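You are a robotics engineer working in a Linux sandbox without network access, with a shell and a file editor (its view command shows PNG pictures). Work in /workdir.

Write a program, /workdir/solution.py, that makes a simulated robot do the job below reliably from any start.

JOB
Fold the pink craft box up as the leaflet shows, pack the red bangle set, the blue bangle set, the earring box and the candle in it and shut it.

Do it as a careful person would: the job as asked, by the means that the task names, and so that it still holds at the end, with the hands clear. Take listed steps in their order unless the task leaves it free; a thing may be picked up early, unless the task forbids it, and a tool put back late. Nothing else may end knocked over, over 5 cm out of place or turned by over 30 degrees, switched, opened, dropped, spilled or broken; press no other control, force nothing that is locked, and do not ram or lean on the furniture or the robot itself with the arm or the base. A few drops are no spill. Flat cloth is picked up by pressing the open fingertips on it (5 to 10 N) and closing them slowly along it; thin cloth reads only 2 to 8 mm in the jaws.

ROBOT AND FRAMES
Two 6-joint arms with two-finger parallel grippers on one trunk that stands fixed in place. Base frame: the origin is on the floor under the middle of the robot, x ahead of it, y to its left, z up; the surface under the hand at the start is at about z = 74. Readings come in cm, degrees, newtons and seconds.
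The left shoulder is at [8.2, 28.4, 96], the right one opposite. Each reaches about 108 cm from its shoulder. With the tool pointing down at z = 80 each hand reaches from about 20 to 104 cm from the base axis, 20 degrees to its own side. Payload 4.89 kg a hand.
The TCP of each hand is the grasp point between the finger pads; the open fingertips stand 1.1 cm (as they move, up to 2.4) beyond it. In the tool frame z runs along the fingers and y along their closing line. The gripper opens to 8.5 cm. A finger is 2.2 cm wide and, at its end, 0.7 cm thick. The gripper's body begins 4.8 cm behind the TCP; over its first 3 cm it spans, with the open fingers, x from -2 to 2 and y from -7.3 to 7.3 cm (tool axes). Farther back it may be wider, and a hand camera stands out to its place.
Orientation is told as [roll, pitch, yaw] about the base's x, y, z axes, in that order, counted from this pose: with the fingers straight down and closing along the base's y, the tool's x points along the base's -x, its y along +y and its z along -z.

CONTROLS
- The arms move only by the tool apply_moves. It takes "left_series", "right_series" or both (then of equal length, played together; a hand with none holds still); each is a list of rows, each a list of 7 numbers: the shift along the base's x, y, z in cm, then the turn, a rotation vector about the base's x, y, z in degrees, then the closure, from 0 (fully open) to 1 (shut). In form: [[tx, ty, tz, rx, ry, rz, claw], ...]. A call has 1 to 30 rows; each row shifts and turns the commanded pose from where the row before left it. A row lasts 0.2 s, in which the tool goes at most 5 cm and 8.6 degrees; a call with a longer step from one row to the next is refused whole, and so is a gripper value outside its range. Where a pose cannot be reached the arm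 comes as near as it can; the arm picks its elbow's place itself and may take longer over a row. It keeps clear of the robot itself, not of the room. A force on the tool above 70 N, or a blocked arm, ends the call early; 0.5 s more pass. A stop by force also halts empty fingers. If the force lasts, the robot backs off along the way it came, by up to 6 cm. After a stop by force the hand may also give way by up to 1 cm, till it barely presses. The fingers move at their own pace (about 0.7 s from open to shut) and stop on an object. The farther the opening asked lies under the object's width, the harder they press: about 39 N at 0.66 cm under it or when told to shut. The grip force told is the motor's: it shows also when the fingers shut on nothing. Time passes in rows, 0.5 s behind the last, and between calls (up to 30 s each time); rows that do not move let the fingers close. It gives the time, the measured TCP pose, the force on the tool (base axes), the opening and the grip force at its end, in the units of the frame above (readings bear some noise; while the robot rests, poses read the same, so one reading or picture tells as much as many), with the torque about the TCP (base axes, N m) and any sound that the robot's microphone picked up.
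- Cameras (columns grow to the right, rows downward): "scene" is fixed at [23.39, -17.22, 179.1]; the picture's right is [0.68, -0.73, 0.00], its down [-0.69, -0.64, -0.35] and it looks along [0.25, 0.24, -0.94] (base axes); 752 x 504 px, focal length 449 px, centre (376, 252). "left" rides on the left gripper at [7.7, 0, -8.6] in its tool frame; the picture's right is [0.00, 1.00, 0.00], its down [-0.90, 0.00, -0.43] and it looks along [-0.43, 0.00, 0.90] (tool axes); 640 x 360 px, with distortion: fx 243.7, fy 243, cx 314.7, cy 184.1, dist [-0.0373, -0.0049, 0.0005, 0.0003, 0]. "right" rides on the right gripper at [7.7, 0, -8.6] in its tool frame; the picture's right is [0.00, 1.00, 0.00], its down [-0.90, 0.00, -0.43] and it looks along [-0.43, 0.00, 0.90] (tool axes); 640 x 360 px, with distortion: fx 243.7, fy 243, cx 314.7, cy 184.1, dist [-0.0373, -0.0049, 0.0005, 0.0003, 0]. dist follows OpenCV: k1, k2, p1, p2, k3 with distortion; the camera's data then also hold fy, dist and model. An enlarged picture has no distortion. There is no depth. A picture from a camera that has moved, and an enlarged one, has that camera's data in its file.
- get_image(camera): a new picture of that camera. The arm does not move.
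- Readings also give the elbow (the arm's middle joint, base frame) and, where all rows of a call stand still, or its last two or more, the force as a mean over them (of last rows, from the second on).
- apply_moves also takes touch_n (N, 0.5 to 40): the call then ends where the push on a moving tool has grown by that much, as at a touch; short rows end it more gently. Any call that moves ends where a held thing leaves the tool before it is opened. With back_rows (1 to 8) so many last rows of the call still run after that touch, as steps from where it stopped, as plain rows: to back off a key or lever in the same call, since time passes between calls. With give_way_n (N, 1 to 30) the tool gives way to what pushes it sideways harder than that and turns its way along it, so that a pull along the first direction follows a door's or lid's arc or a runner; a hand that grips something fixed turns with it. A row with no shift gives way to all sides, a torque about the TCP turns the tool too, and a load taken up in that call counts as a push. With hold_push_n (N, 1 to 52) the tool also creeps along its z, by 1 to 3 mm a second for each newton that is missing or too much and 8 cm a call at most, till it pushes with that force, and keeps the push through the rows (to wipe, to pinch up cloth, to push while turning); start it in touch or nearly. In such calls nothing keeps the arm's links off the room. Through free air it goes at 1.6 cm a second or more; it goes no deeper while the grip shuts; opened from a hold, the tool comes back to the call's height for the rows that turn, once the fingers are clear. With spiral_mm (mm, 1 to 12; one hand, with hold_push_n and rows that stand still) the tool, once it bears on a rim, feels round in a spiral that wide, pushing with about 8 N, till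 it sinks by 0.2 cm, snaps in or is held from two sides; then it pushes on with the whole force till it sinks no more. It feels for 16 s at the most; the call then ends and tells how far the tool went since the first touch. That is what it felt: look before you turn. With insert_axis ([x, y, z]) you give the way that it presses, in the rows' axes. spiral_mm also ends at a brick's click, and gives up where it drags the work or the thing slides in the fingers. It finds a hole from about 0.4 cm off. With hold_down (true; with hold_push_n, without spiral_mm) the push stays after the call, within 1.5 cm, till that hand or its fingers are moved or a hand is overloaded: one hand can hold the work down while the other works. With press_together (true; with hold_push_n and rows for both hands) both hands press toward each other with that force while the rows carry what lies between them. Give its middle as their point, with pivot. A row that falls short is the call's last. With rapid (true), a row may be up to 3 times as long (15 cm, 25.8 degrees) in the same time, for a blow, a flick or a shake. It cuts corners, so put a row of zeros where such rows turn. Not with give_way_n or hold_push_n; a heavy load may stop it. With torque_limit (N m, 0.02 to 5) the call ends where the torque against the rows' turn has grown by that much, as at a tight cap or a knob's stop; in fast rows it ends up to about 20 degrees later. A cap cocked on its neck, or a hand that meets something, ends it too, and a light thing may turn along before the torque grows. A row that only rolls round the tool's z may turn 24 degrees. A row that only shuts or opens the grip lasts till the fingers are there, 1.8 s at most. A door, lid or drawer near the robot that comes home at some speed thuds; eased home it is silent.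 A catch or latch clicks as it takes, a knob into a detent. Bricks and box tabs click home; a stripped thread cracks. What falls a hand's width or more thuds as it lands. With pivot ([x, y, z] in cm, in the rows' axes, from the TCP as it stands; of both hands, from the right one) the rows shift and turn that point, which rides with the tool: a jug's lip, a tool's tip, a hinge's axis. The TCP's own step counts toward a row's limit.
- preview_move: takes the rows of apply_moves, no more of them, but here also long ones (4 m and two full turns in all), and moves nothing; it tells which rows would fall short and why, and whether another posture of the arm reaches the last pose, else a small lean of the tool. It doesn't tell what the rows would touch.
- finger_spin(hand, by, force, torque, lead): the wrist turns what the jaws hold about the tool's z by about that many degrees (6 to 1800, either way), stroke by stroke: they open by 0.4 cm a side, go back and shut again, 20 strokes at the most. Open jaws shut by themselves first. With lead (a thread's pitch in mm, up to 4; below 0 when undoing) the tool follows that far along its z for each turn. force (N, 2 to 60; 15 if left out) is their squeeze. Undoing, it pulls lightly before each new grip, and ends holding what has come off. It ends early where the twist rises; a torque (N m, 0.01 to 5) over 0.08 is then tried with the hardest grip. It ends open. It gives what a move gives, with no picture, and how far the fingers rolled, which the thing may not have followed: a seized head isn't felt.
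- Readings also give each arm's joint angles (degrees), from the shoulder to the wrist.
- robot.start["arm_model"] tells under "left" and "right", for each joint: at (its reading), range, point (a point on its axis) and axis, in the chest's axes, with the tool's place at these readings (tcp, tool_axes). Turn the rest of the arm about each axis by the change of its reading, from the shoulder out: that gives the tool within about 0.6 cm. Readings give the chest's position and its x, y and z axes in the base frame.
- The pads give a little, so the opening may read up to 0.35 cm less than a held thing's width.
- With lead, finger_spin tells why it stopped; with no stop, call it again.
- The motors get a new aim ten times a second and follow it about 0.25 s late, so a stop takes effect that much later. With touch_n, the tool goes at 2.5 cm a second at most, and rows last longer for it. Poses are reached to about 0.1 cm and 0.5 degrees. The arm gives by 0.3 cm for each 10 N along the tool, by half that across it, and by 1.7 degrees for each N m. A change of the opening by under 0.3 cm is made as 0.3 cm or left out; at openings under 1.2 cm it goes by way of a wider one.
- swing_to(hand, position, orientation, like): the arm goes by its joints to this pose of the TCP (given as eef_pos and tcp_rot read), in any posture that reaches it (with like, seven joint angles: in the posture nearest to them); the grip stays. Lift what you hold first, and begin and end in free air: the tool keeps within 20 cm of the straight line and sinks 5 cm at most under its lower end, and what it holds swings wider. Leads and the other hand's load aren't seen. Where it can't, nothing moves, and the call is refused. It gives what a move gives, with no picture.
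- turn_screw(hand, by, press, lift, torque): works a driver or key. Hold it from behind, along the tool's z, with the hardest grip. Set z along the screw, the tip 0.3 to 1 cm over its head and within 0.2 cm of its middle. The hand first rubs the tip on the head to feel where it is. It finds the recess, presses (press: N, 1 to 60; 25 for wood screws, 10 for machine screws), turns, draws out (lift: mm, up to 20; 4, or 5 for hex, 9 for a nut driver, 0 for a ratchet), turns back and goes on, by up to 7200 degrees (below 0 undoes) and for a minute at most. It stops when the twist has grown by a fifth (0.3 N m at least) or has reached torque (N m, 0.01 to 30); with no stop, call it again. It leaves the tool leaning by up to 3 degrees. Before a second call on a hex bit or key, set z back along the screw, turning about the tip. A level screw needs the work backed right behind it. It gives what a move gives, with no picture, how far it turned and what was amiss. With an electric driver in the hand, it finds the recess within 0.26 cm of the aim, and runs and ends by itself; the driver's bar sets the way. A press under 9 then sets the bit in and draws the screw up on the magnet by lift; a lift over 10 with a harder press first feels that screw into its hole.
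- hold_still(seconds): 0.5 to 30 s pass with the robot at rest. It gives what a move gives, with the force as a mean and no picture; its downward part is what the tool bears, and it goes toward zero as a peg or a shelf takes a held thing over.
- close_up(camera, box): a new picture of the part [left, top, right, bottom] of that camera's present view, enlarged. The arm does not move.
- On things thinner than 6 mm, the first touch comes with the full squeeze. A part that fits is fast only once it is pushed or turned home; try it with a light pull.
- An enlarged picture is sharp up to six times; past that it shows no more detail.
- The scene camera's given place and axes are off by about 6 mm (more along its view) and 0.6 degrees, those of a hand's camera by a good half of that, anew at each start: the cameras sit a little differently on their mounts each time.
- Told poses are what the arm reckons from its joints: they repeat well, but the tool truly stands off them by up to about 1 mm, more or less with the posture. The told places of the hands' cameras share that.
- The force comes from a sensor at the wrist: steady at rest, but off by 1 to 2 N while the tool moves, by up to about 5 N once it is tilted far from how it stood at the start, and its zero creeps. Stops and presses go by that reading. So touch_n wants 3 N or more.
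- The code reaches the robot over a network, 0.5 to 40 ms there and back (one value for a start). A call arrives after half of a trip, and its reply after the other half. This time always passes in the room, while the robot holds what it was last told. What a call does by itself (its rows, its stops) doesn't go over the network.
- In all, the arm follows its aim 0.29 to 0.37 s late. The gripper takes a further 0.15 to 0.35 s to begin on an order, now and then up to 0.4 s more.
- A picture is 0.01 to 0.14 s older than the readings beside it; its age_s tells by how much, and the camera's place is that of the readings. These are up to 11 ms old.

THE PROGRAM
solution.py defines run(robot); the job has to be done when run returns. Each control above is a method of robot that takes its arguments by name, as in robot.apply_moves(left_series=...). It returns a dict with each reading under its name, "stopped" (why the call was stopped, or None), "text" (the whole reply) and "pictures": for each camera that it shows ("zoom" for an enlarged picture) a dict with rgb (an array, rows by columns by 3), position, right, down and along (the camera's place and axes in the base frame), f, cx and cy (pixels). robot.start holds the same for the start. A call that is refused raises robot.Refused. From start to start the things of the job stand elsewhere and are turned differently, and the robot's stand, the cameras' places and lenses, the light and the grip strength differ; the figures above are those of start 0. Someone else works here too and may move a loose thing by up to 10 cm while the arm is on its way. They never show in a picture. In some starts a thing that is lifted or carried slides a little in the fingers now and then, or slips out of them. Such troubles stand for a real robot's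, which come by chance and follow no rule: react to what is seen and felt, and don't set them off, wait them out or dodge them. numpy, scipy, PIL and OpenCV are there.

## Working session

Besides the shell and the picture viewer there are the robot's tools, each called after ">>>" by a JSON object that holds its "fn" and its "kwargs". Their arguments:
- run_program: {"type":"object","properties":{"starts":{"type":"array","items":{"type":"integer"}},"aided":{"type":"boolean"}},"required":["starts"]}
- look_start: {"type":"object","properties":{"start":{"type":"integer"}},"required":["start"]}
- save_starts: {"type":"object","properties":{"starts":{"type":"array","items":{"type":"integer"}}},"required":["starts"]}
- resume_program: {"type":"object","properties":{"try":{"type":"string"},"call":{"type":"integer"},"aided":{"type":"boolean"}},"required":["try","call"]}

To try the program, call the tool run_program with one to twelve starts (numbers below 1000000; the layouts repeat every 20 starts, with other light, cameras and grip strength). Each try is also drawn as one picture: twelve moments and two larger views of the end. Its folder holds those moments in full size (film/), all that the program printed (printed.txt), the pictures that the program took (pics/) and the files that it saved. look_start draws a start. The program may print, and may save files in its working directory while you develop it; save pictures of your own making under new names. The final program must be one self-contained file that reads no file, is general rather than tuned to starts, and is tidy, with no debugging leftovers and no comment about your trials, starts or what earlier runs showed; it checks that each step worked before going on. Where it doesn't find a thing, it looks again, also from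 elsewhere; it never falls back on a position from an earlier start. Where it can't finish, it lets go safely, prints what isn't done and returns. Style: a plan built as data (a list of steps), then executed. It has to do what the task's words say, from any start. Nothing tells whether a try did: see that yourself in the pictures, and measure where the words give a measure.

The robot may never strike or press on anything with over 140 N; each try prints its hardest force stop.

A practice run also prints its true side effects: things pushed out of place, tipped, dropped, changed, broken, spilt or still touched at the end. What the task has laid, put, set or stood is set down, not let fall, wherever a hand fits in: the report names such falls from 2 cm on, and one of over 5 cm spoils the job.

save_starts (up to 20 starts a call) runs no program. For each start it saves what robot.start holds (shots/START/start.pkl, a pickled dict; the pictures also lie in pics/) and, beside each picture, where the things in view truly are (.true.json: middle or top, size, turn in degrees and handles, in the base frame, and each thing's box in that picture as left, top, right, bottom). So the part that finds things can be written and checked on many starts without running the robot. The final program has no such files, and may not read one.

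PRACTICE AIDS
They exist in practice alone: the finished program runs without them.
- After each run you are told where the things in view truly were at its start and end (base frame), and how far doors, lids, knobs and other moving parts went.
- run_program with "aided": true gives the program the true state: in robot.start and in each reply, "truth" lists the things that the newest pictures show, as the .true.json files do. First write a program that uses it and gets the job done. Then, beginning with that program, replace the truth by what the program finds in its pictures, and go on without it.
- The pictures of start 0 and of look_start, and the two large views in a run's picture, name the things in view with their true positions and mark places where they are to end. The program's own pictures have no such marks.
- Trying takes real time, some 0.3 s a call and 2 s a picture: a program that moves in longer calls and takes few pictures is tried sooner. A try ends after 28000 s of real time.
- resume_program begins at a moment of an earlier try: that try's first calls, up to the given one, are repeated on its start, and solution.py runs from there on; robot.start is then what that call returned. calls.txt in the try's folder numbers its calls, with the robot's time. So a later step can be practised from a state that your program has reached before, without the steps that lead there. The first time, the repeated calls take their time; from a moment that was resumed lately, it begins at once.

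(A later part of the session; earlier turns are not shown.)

View /tmp/s2.png

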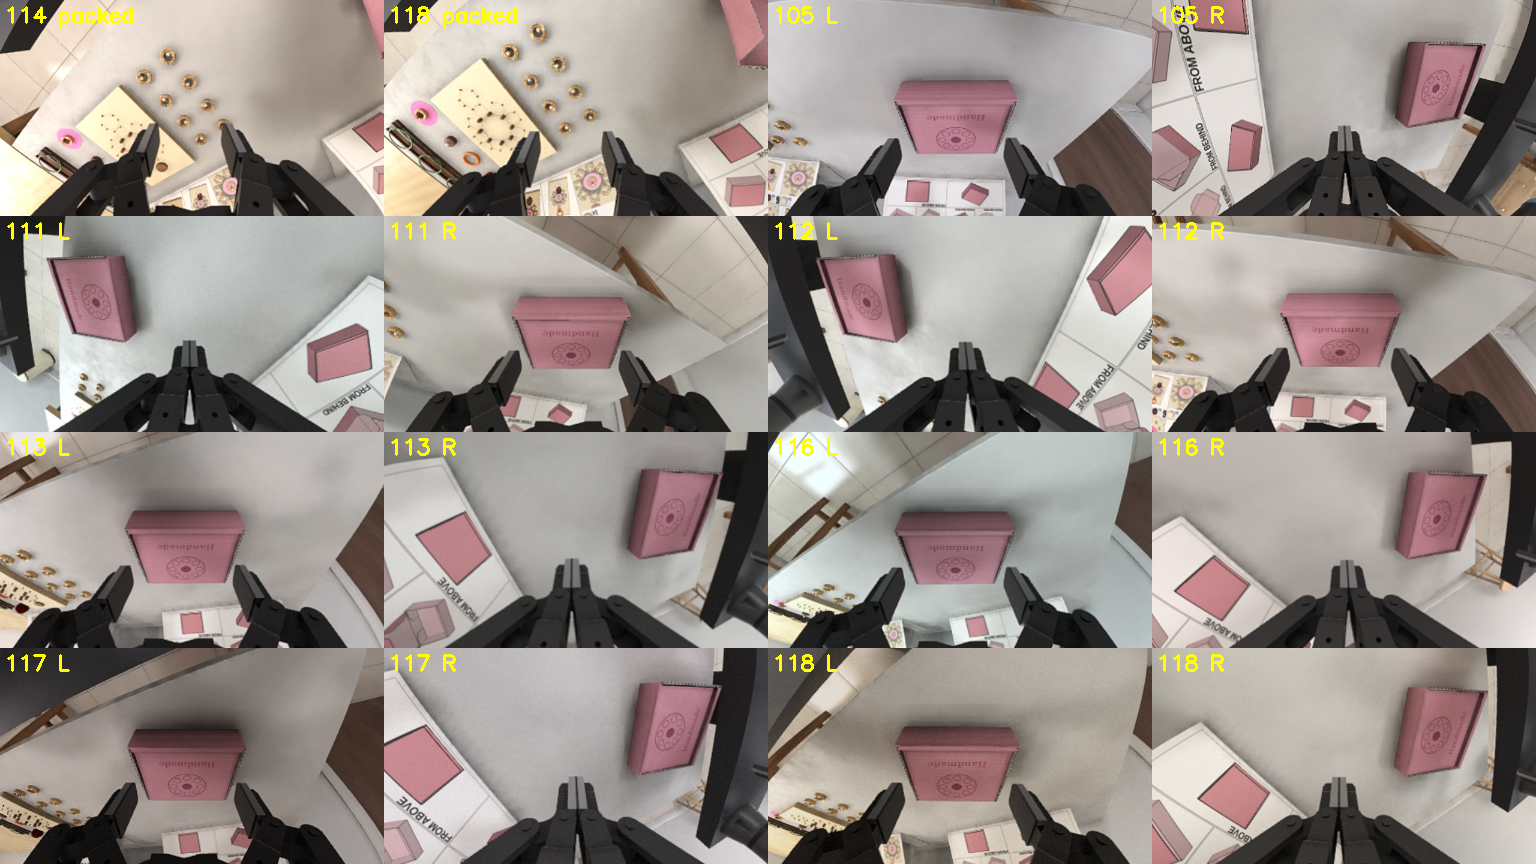

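```bash
cd /workdir && python - <<'E'
import glob,cv2,numpy as np
T=[]
def add(f,l):
    a=cv2.resize(cv2.imread(f),(384,216)); cv2.putText(a,l,(4,22),0,.7,(0,255,255),2); T.append(a)
for s in (114,118):
    for f in sorted(glob.glob(f'runs/070_start{s}/pics/*.png'))[-12:-4]: add(f,f'{s} '+f.split('/')[-1][:-4])
cv2.imwrite('/tmp/s3.png',np.vstack([np.hstack(T[i:i+4]) for i in range(0,16,4)]))
E
tail -45 runs/070_start114/calls.txt | head -24 | cut -c1-60 | paste - - -
```

```text
277 541.0 s apply_moves	278 544.1 s apply_moves	279 544.1 s get_image
280 544.1 s get_image	281 544.3 s get_image	282 545.3 s apply_moves
283 549.6 s apply_moves	284 551.1 s apply_moves	285 552.4 s apply_moves
286 552.4 s get_image	287 555.6 s apply_moves	288 557.5 s apply_moves
289 557.5 s get_image	290 557.7 s get_image	291 557.9 s get_image
292 558.0 s get_image	293 559.6 s apply_moves	294 559.6 s get_image
295 559.7 s get_image	296 561.3 s apply_moves	297 563.2 s apply_moves
298 565.9 s apply_moves	299 567.7 s apply_moves	300 569.0 s apply_moves
```

View /tmp/s3.png

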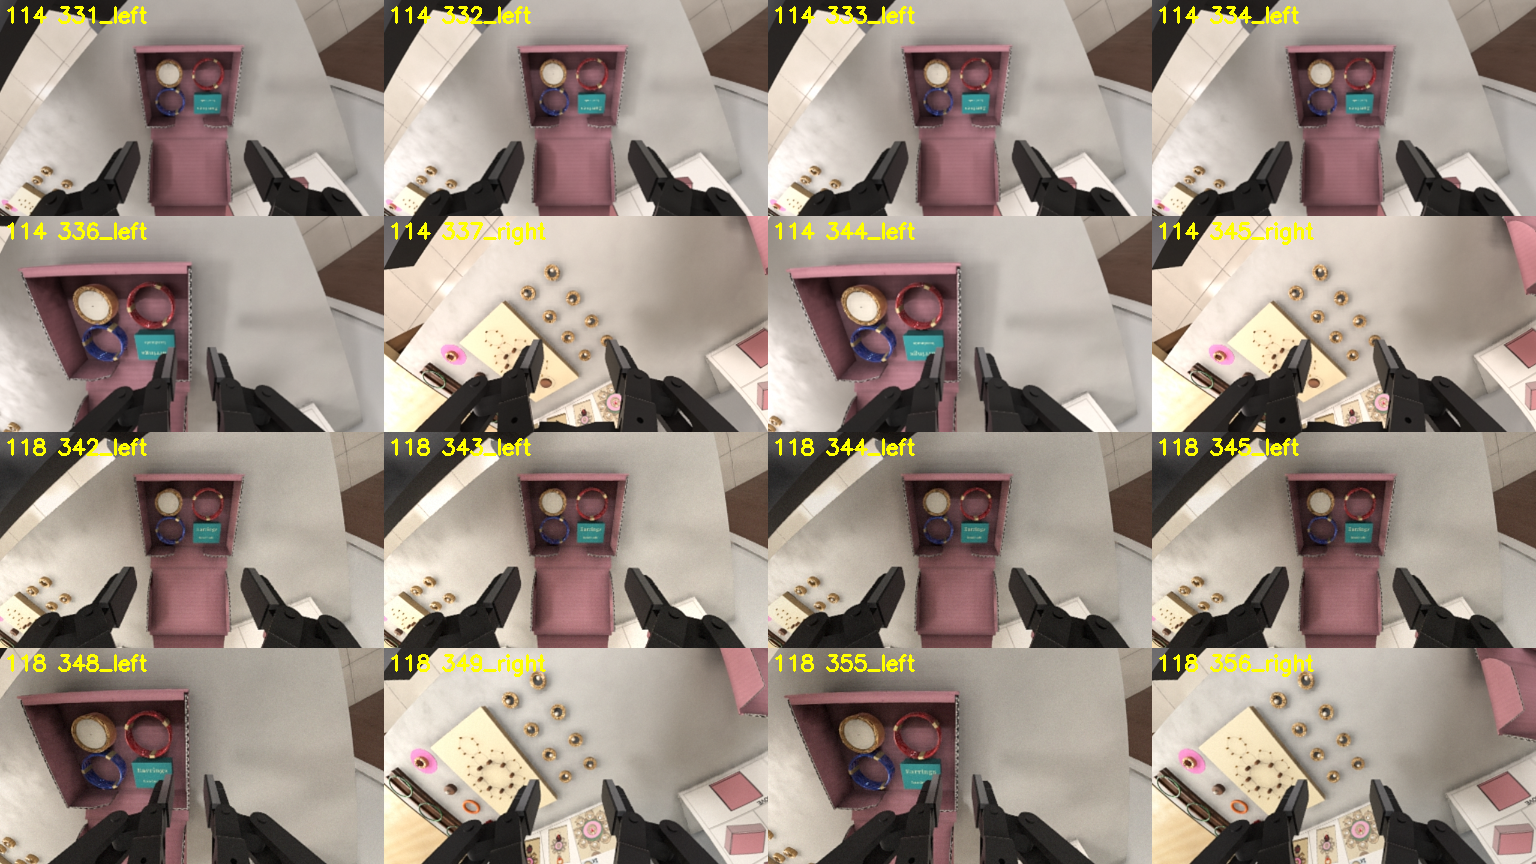

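```bash
cd /workdir && python - <<'E'
import cv2,glob
f=sorted(glob.glob('runs/069_start104/film/*.png'))[0]
f=sorted(glob.glob('runs/070_start110/film/*.png'))[0]
a=cv2.imread(f); print(a.shape)
E
ls *.png /tmp/*leaf* 2>/dev/null | head -20; ls runs/00*/pics/*zoom*.png 2>/dev/null | head
python - <<'E'
import ast,re
s=open('/workdir/solution.py').read(); t=ast.parse(s)
names=set()
for n in ast.walk(t):
    if isinstance(n,(ast.FunctionDef,ast.ClassDef)): names.add(n.name)
    if isinstance(n,ast.Name) and isinstance(n.ctx,ast.Store): names.add(n.id)
    if isinstance(n,ast.arg): names.add(n.arg)
print('used once:',[n for n in names if len(re.findall(r'\b'+n+r'\b',s))<2])
print(re.findall(r'#.*',s)[:60]); print(re.findall(r'print\(.*',s)); print([ast.unparse(n) for n in t.body if isinstance(n,(ast.Import,ast.ImportFrom))])
E
cmp solution.py runs/070_start119/solution.py && echo same as tested
```

```text
(400, 640, 3)
runs/002_start0/pics/001_zoom.png
runs/002_start0/pics/002_zoom.png
runs/002_start0/pics/003_zoom.png
runs/002_start0/pics/004_zoom.png
runs/002_start0/pics/005_zoom.png
runs/002_start0/pics/006_zoom.png
runs/003_start0/pics/003_zoom.png
runs/003_start0/pics/004_zoom.png
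runs/003_start0/pics/005_zoom.png
runs/003_start0/pics/006_zoom.png
used once: ['run']
['# ----------------------------------------------------------------------------- the box', '# The blank is a tree of flat panels. Each is given by its parent, a point on its crease,', "# the way it points from there when flat, and its outline on the flat blank. The floor's angle", '# tells how far the box is tipped over its back crease.', '# ----------------------------------------------------------------------------- the arms', "# A hand's pose is [x, y, z, lean x, lean y, yaw, gap]: the TCP, the way and amount that the", "# gripper's body leans, its yaw (0: camera towards -x, closing along y) and its opening.", '# ----------------------------------------------------------------------------- seeing', '# ----------------------------------------------------------------------------- the gifts', "# A gift's outline is a rounded rectangle. It is coloured all over, except for what shows", '# inside a `wall` at the top and down to the share `hollow` of its height. `spot` is its', '# place in the box.', '# ----------------------------------------------------------------------------- moving', '# ----------------------------------------------------------------------------- planning', "# Room that a hand likes to have: to its joint limits, the robot's beam, the leaflet, the", '# gifts, the box and the other arm.', '# Ways of doing one thing: for each, a path of poses in the box frame and what it costs.', '# ----------------------------------------------------------------------------- folding', '# One hand pins the card to the table. The other pries a panel up by its cut edge with the', '# rubber of one finger, then folds it over with shut fingers. A crease springs back by about', '# half, so each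 is folded far beyond the angle it is to keep.', '# the table ends under the finger', '# ----------------------------------------------------------------------------- finding and packing', '# it may lie on another gift', '# ----------------------------------------------------------------------------- the plan', "# A step's `creases` are those that may stand anyhow after it has gone wrong."]
['print(f"{text}: {trouble}")', 'print("Not done: " + "; ".join(left.text for left in plan[number:]))', 'print("The box is folded, packed and shut.")']
['import re', 'from collections import namedtuple', 'from contextlib import suppress', 'from itertools import product', 'import cv2', 'import numpy as np', 'from scipy.optimize import least_squares', 'from scipy.spatial.transform import Rotation']
same as tested
```

```bash
cd /workdir && python - <<'E'
import cv2,glob,numpy as np
P=sorted(glob.glob('runs/002_start0/pics/*zoom.png')+glob.glob('runs/003_start0/pics/*zoom.png'))[:10]
T=[cv2.resize(cv2.imread(f),(400,260)) for f in P]
for t,f in zip(T,P): cv2.putText(t,f[5:8]+f[-13:-9],(4,22),0,.7,(0,0,255),2)
T+= [0*T[0]]*(12-len(T))
cv2.imwrite('/tmp/s4.png',np.vstack([np.hstack(T[i:i+4]) for i in range(0,12,4)]))
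E
```

```text
(no output)
```

View /tmp/s4.png

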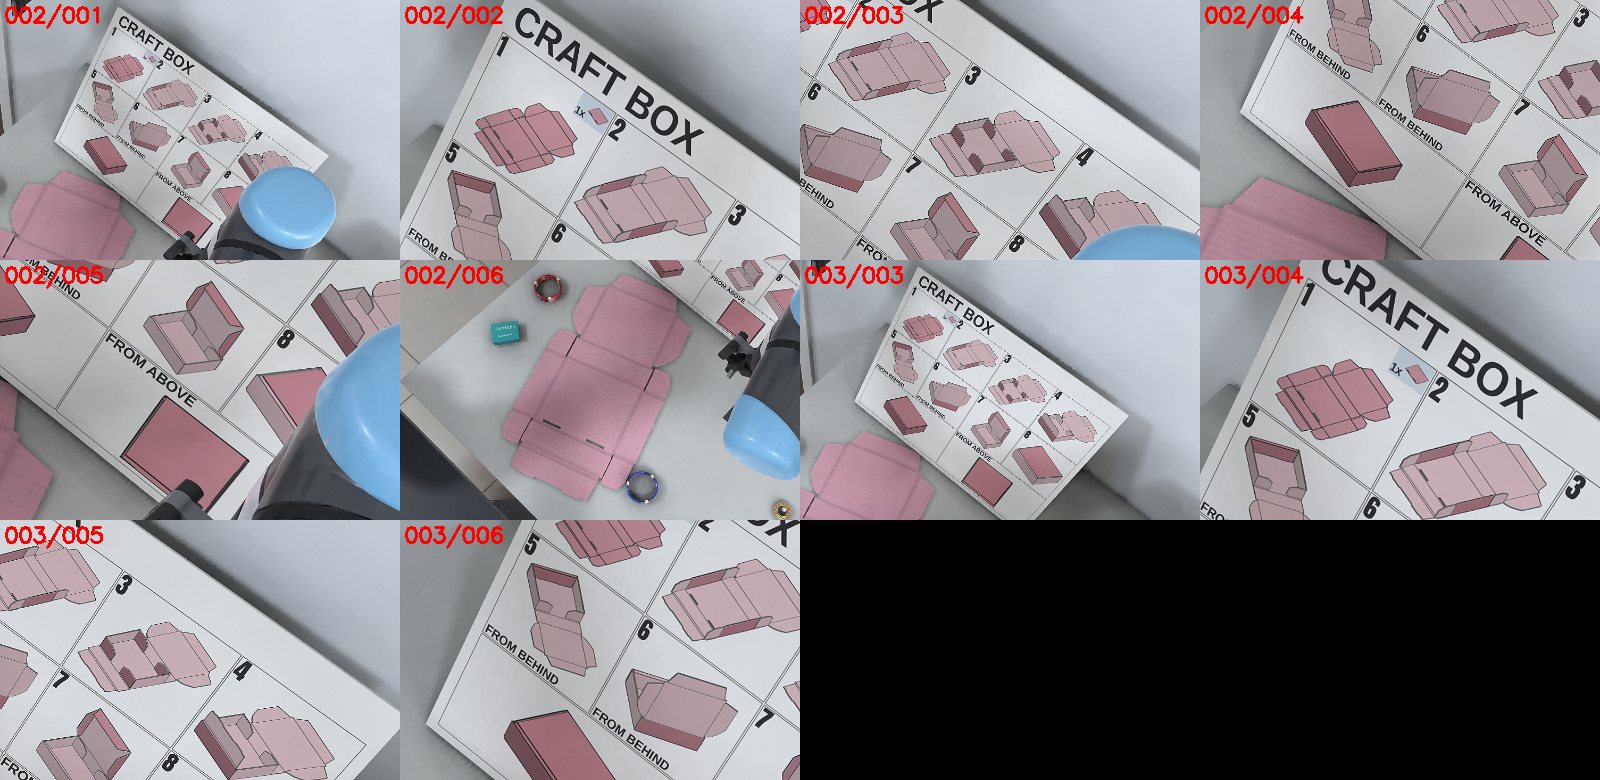

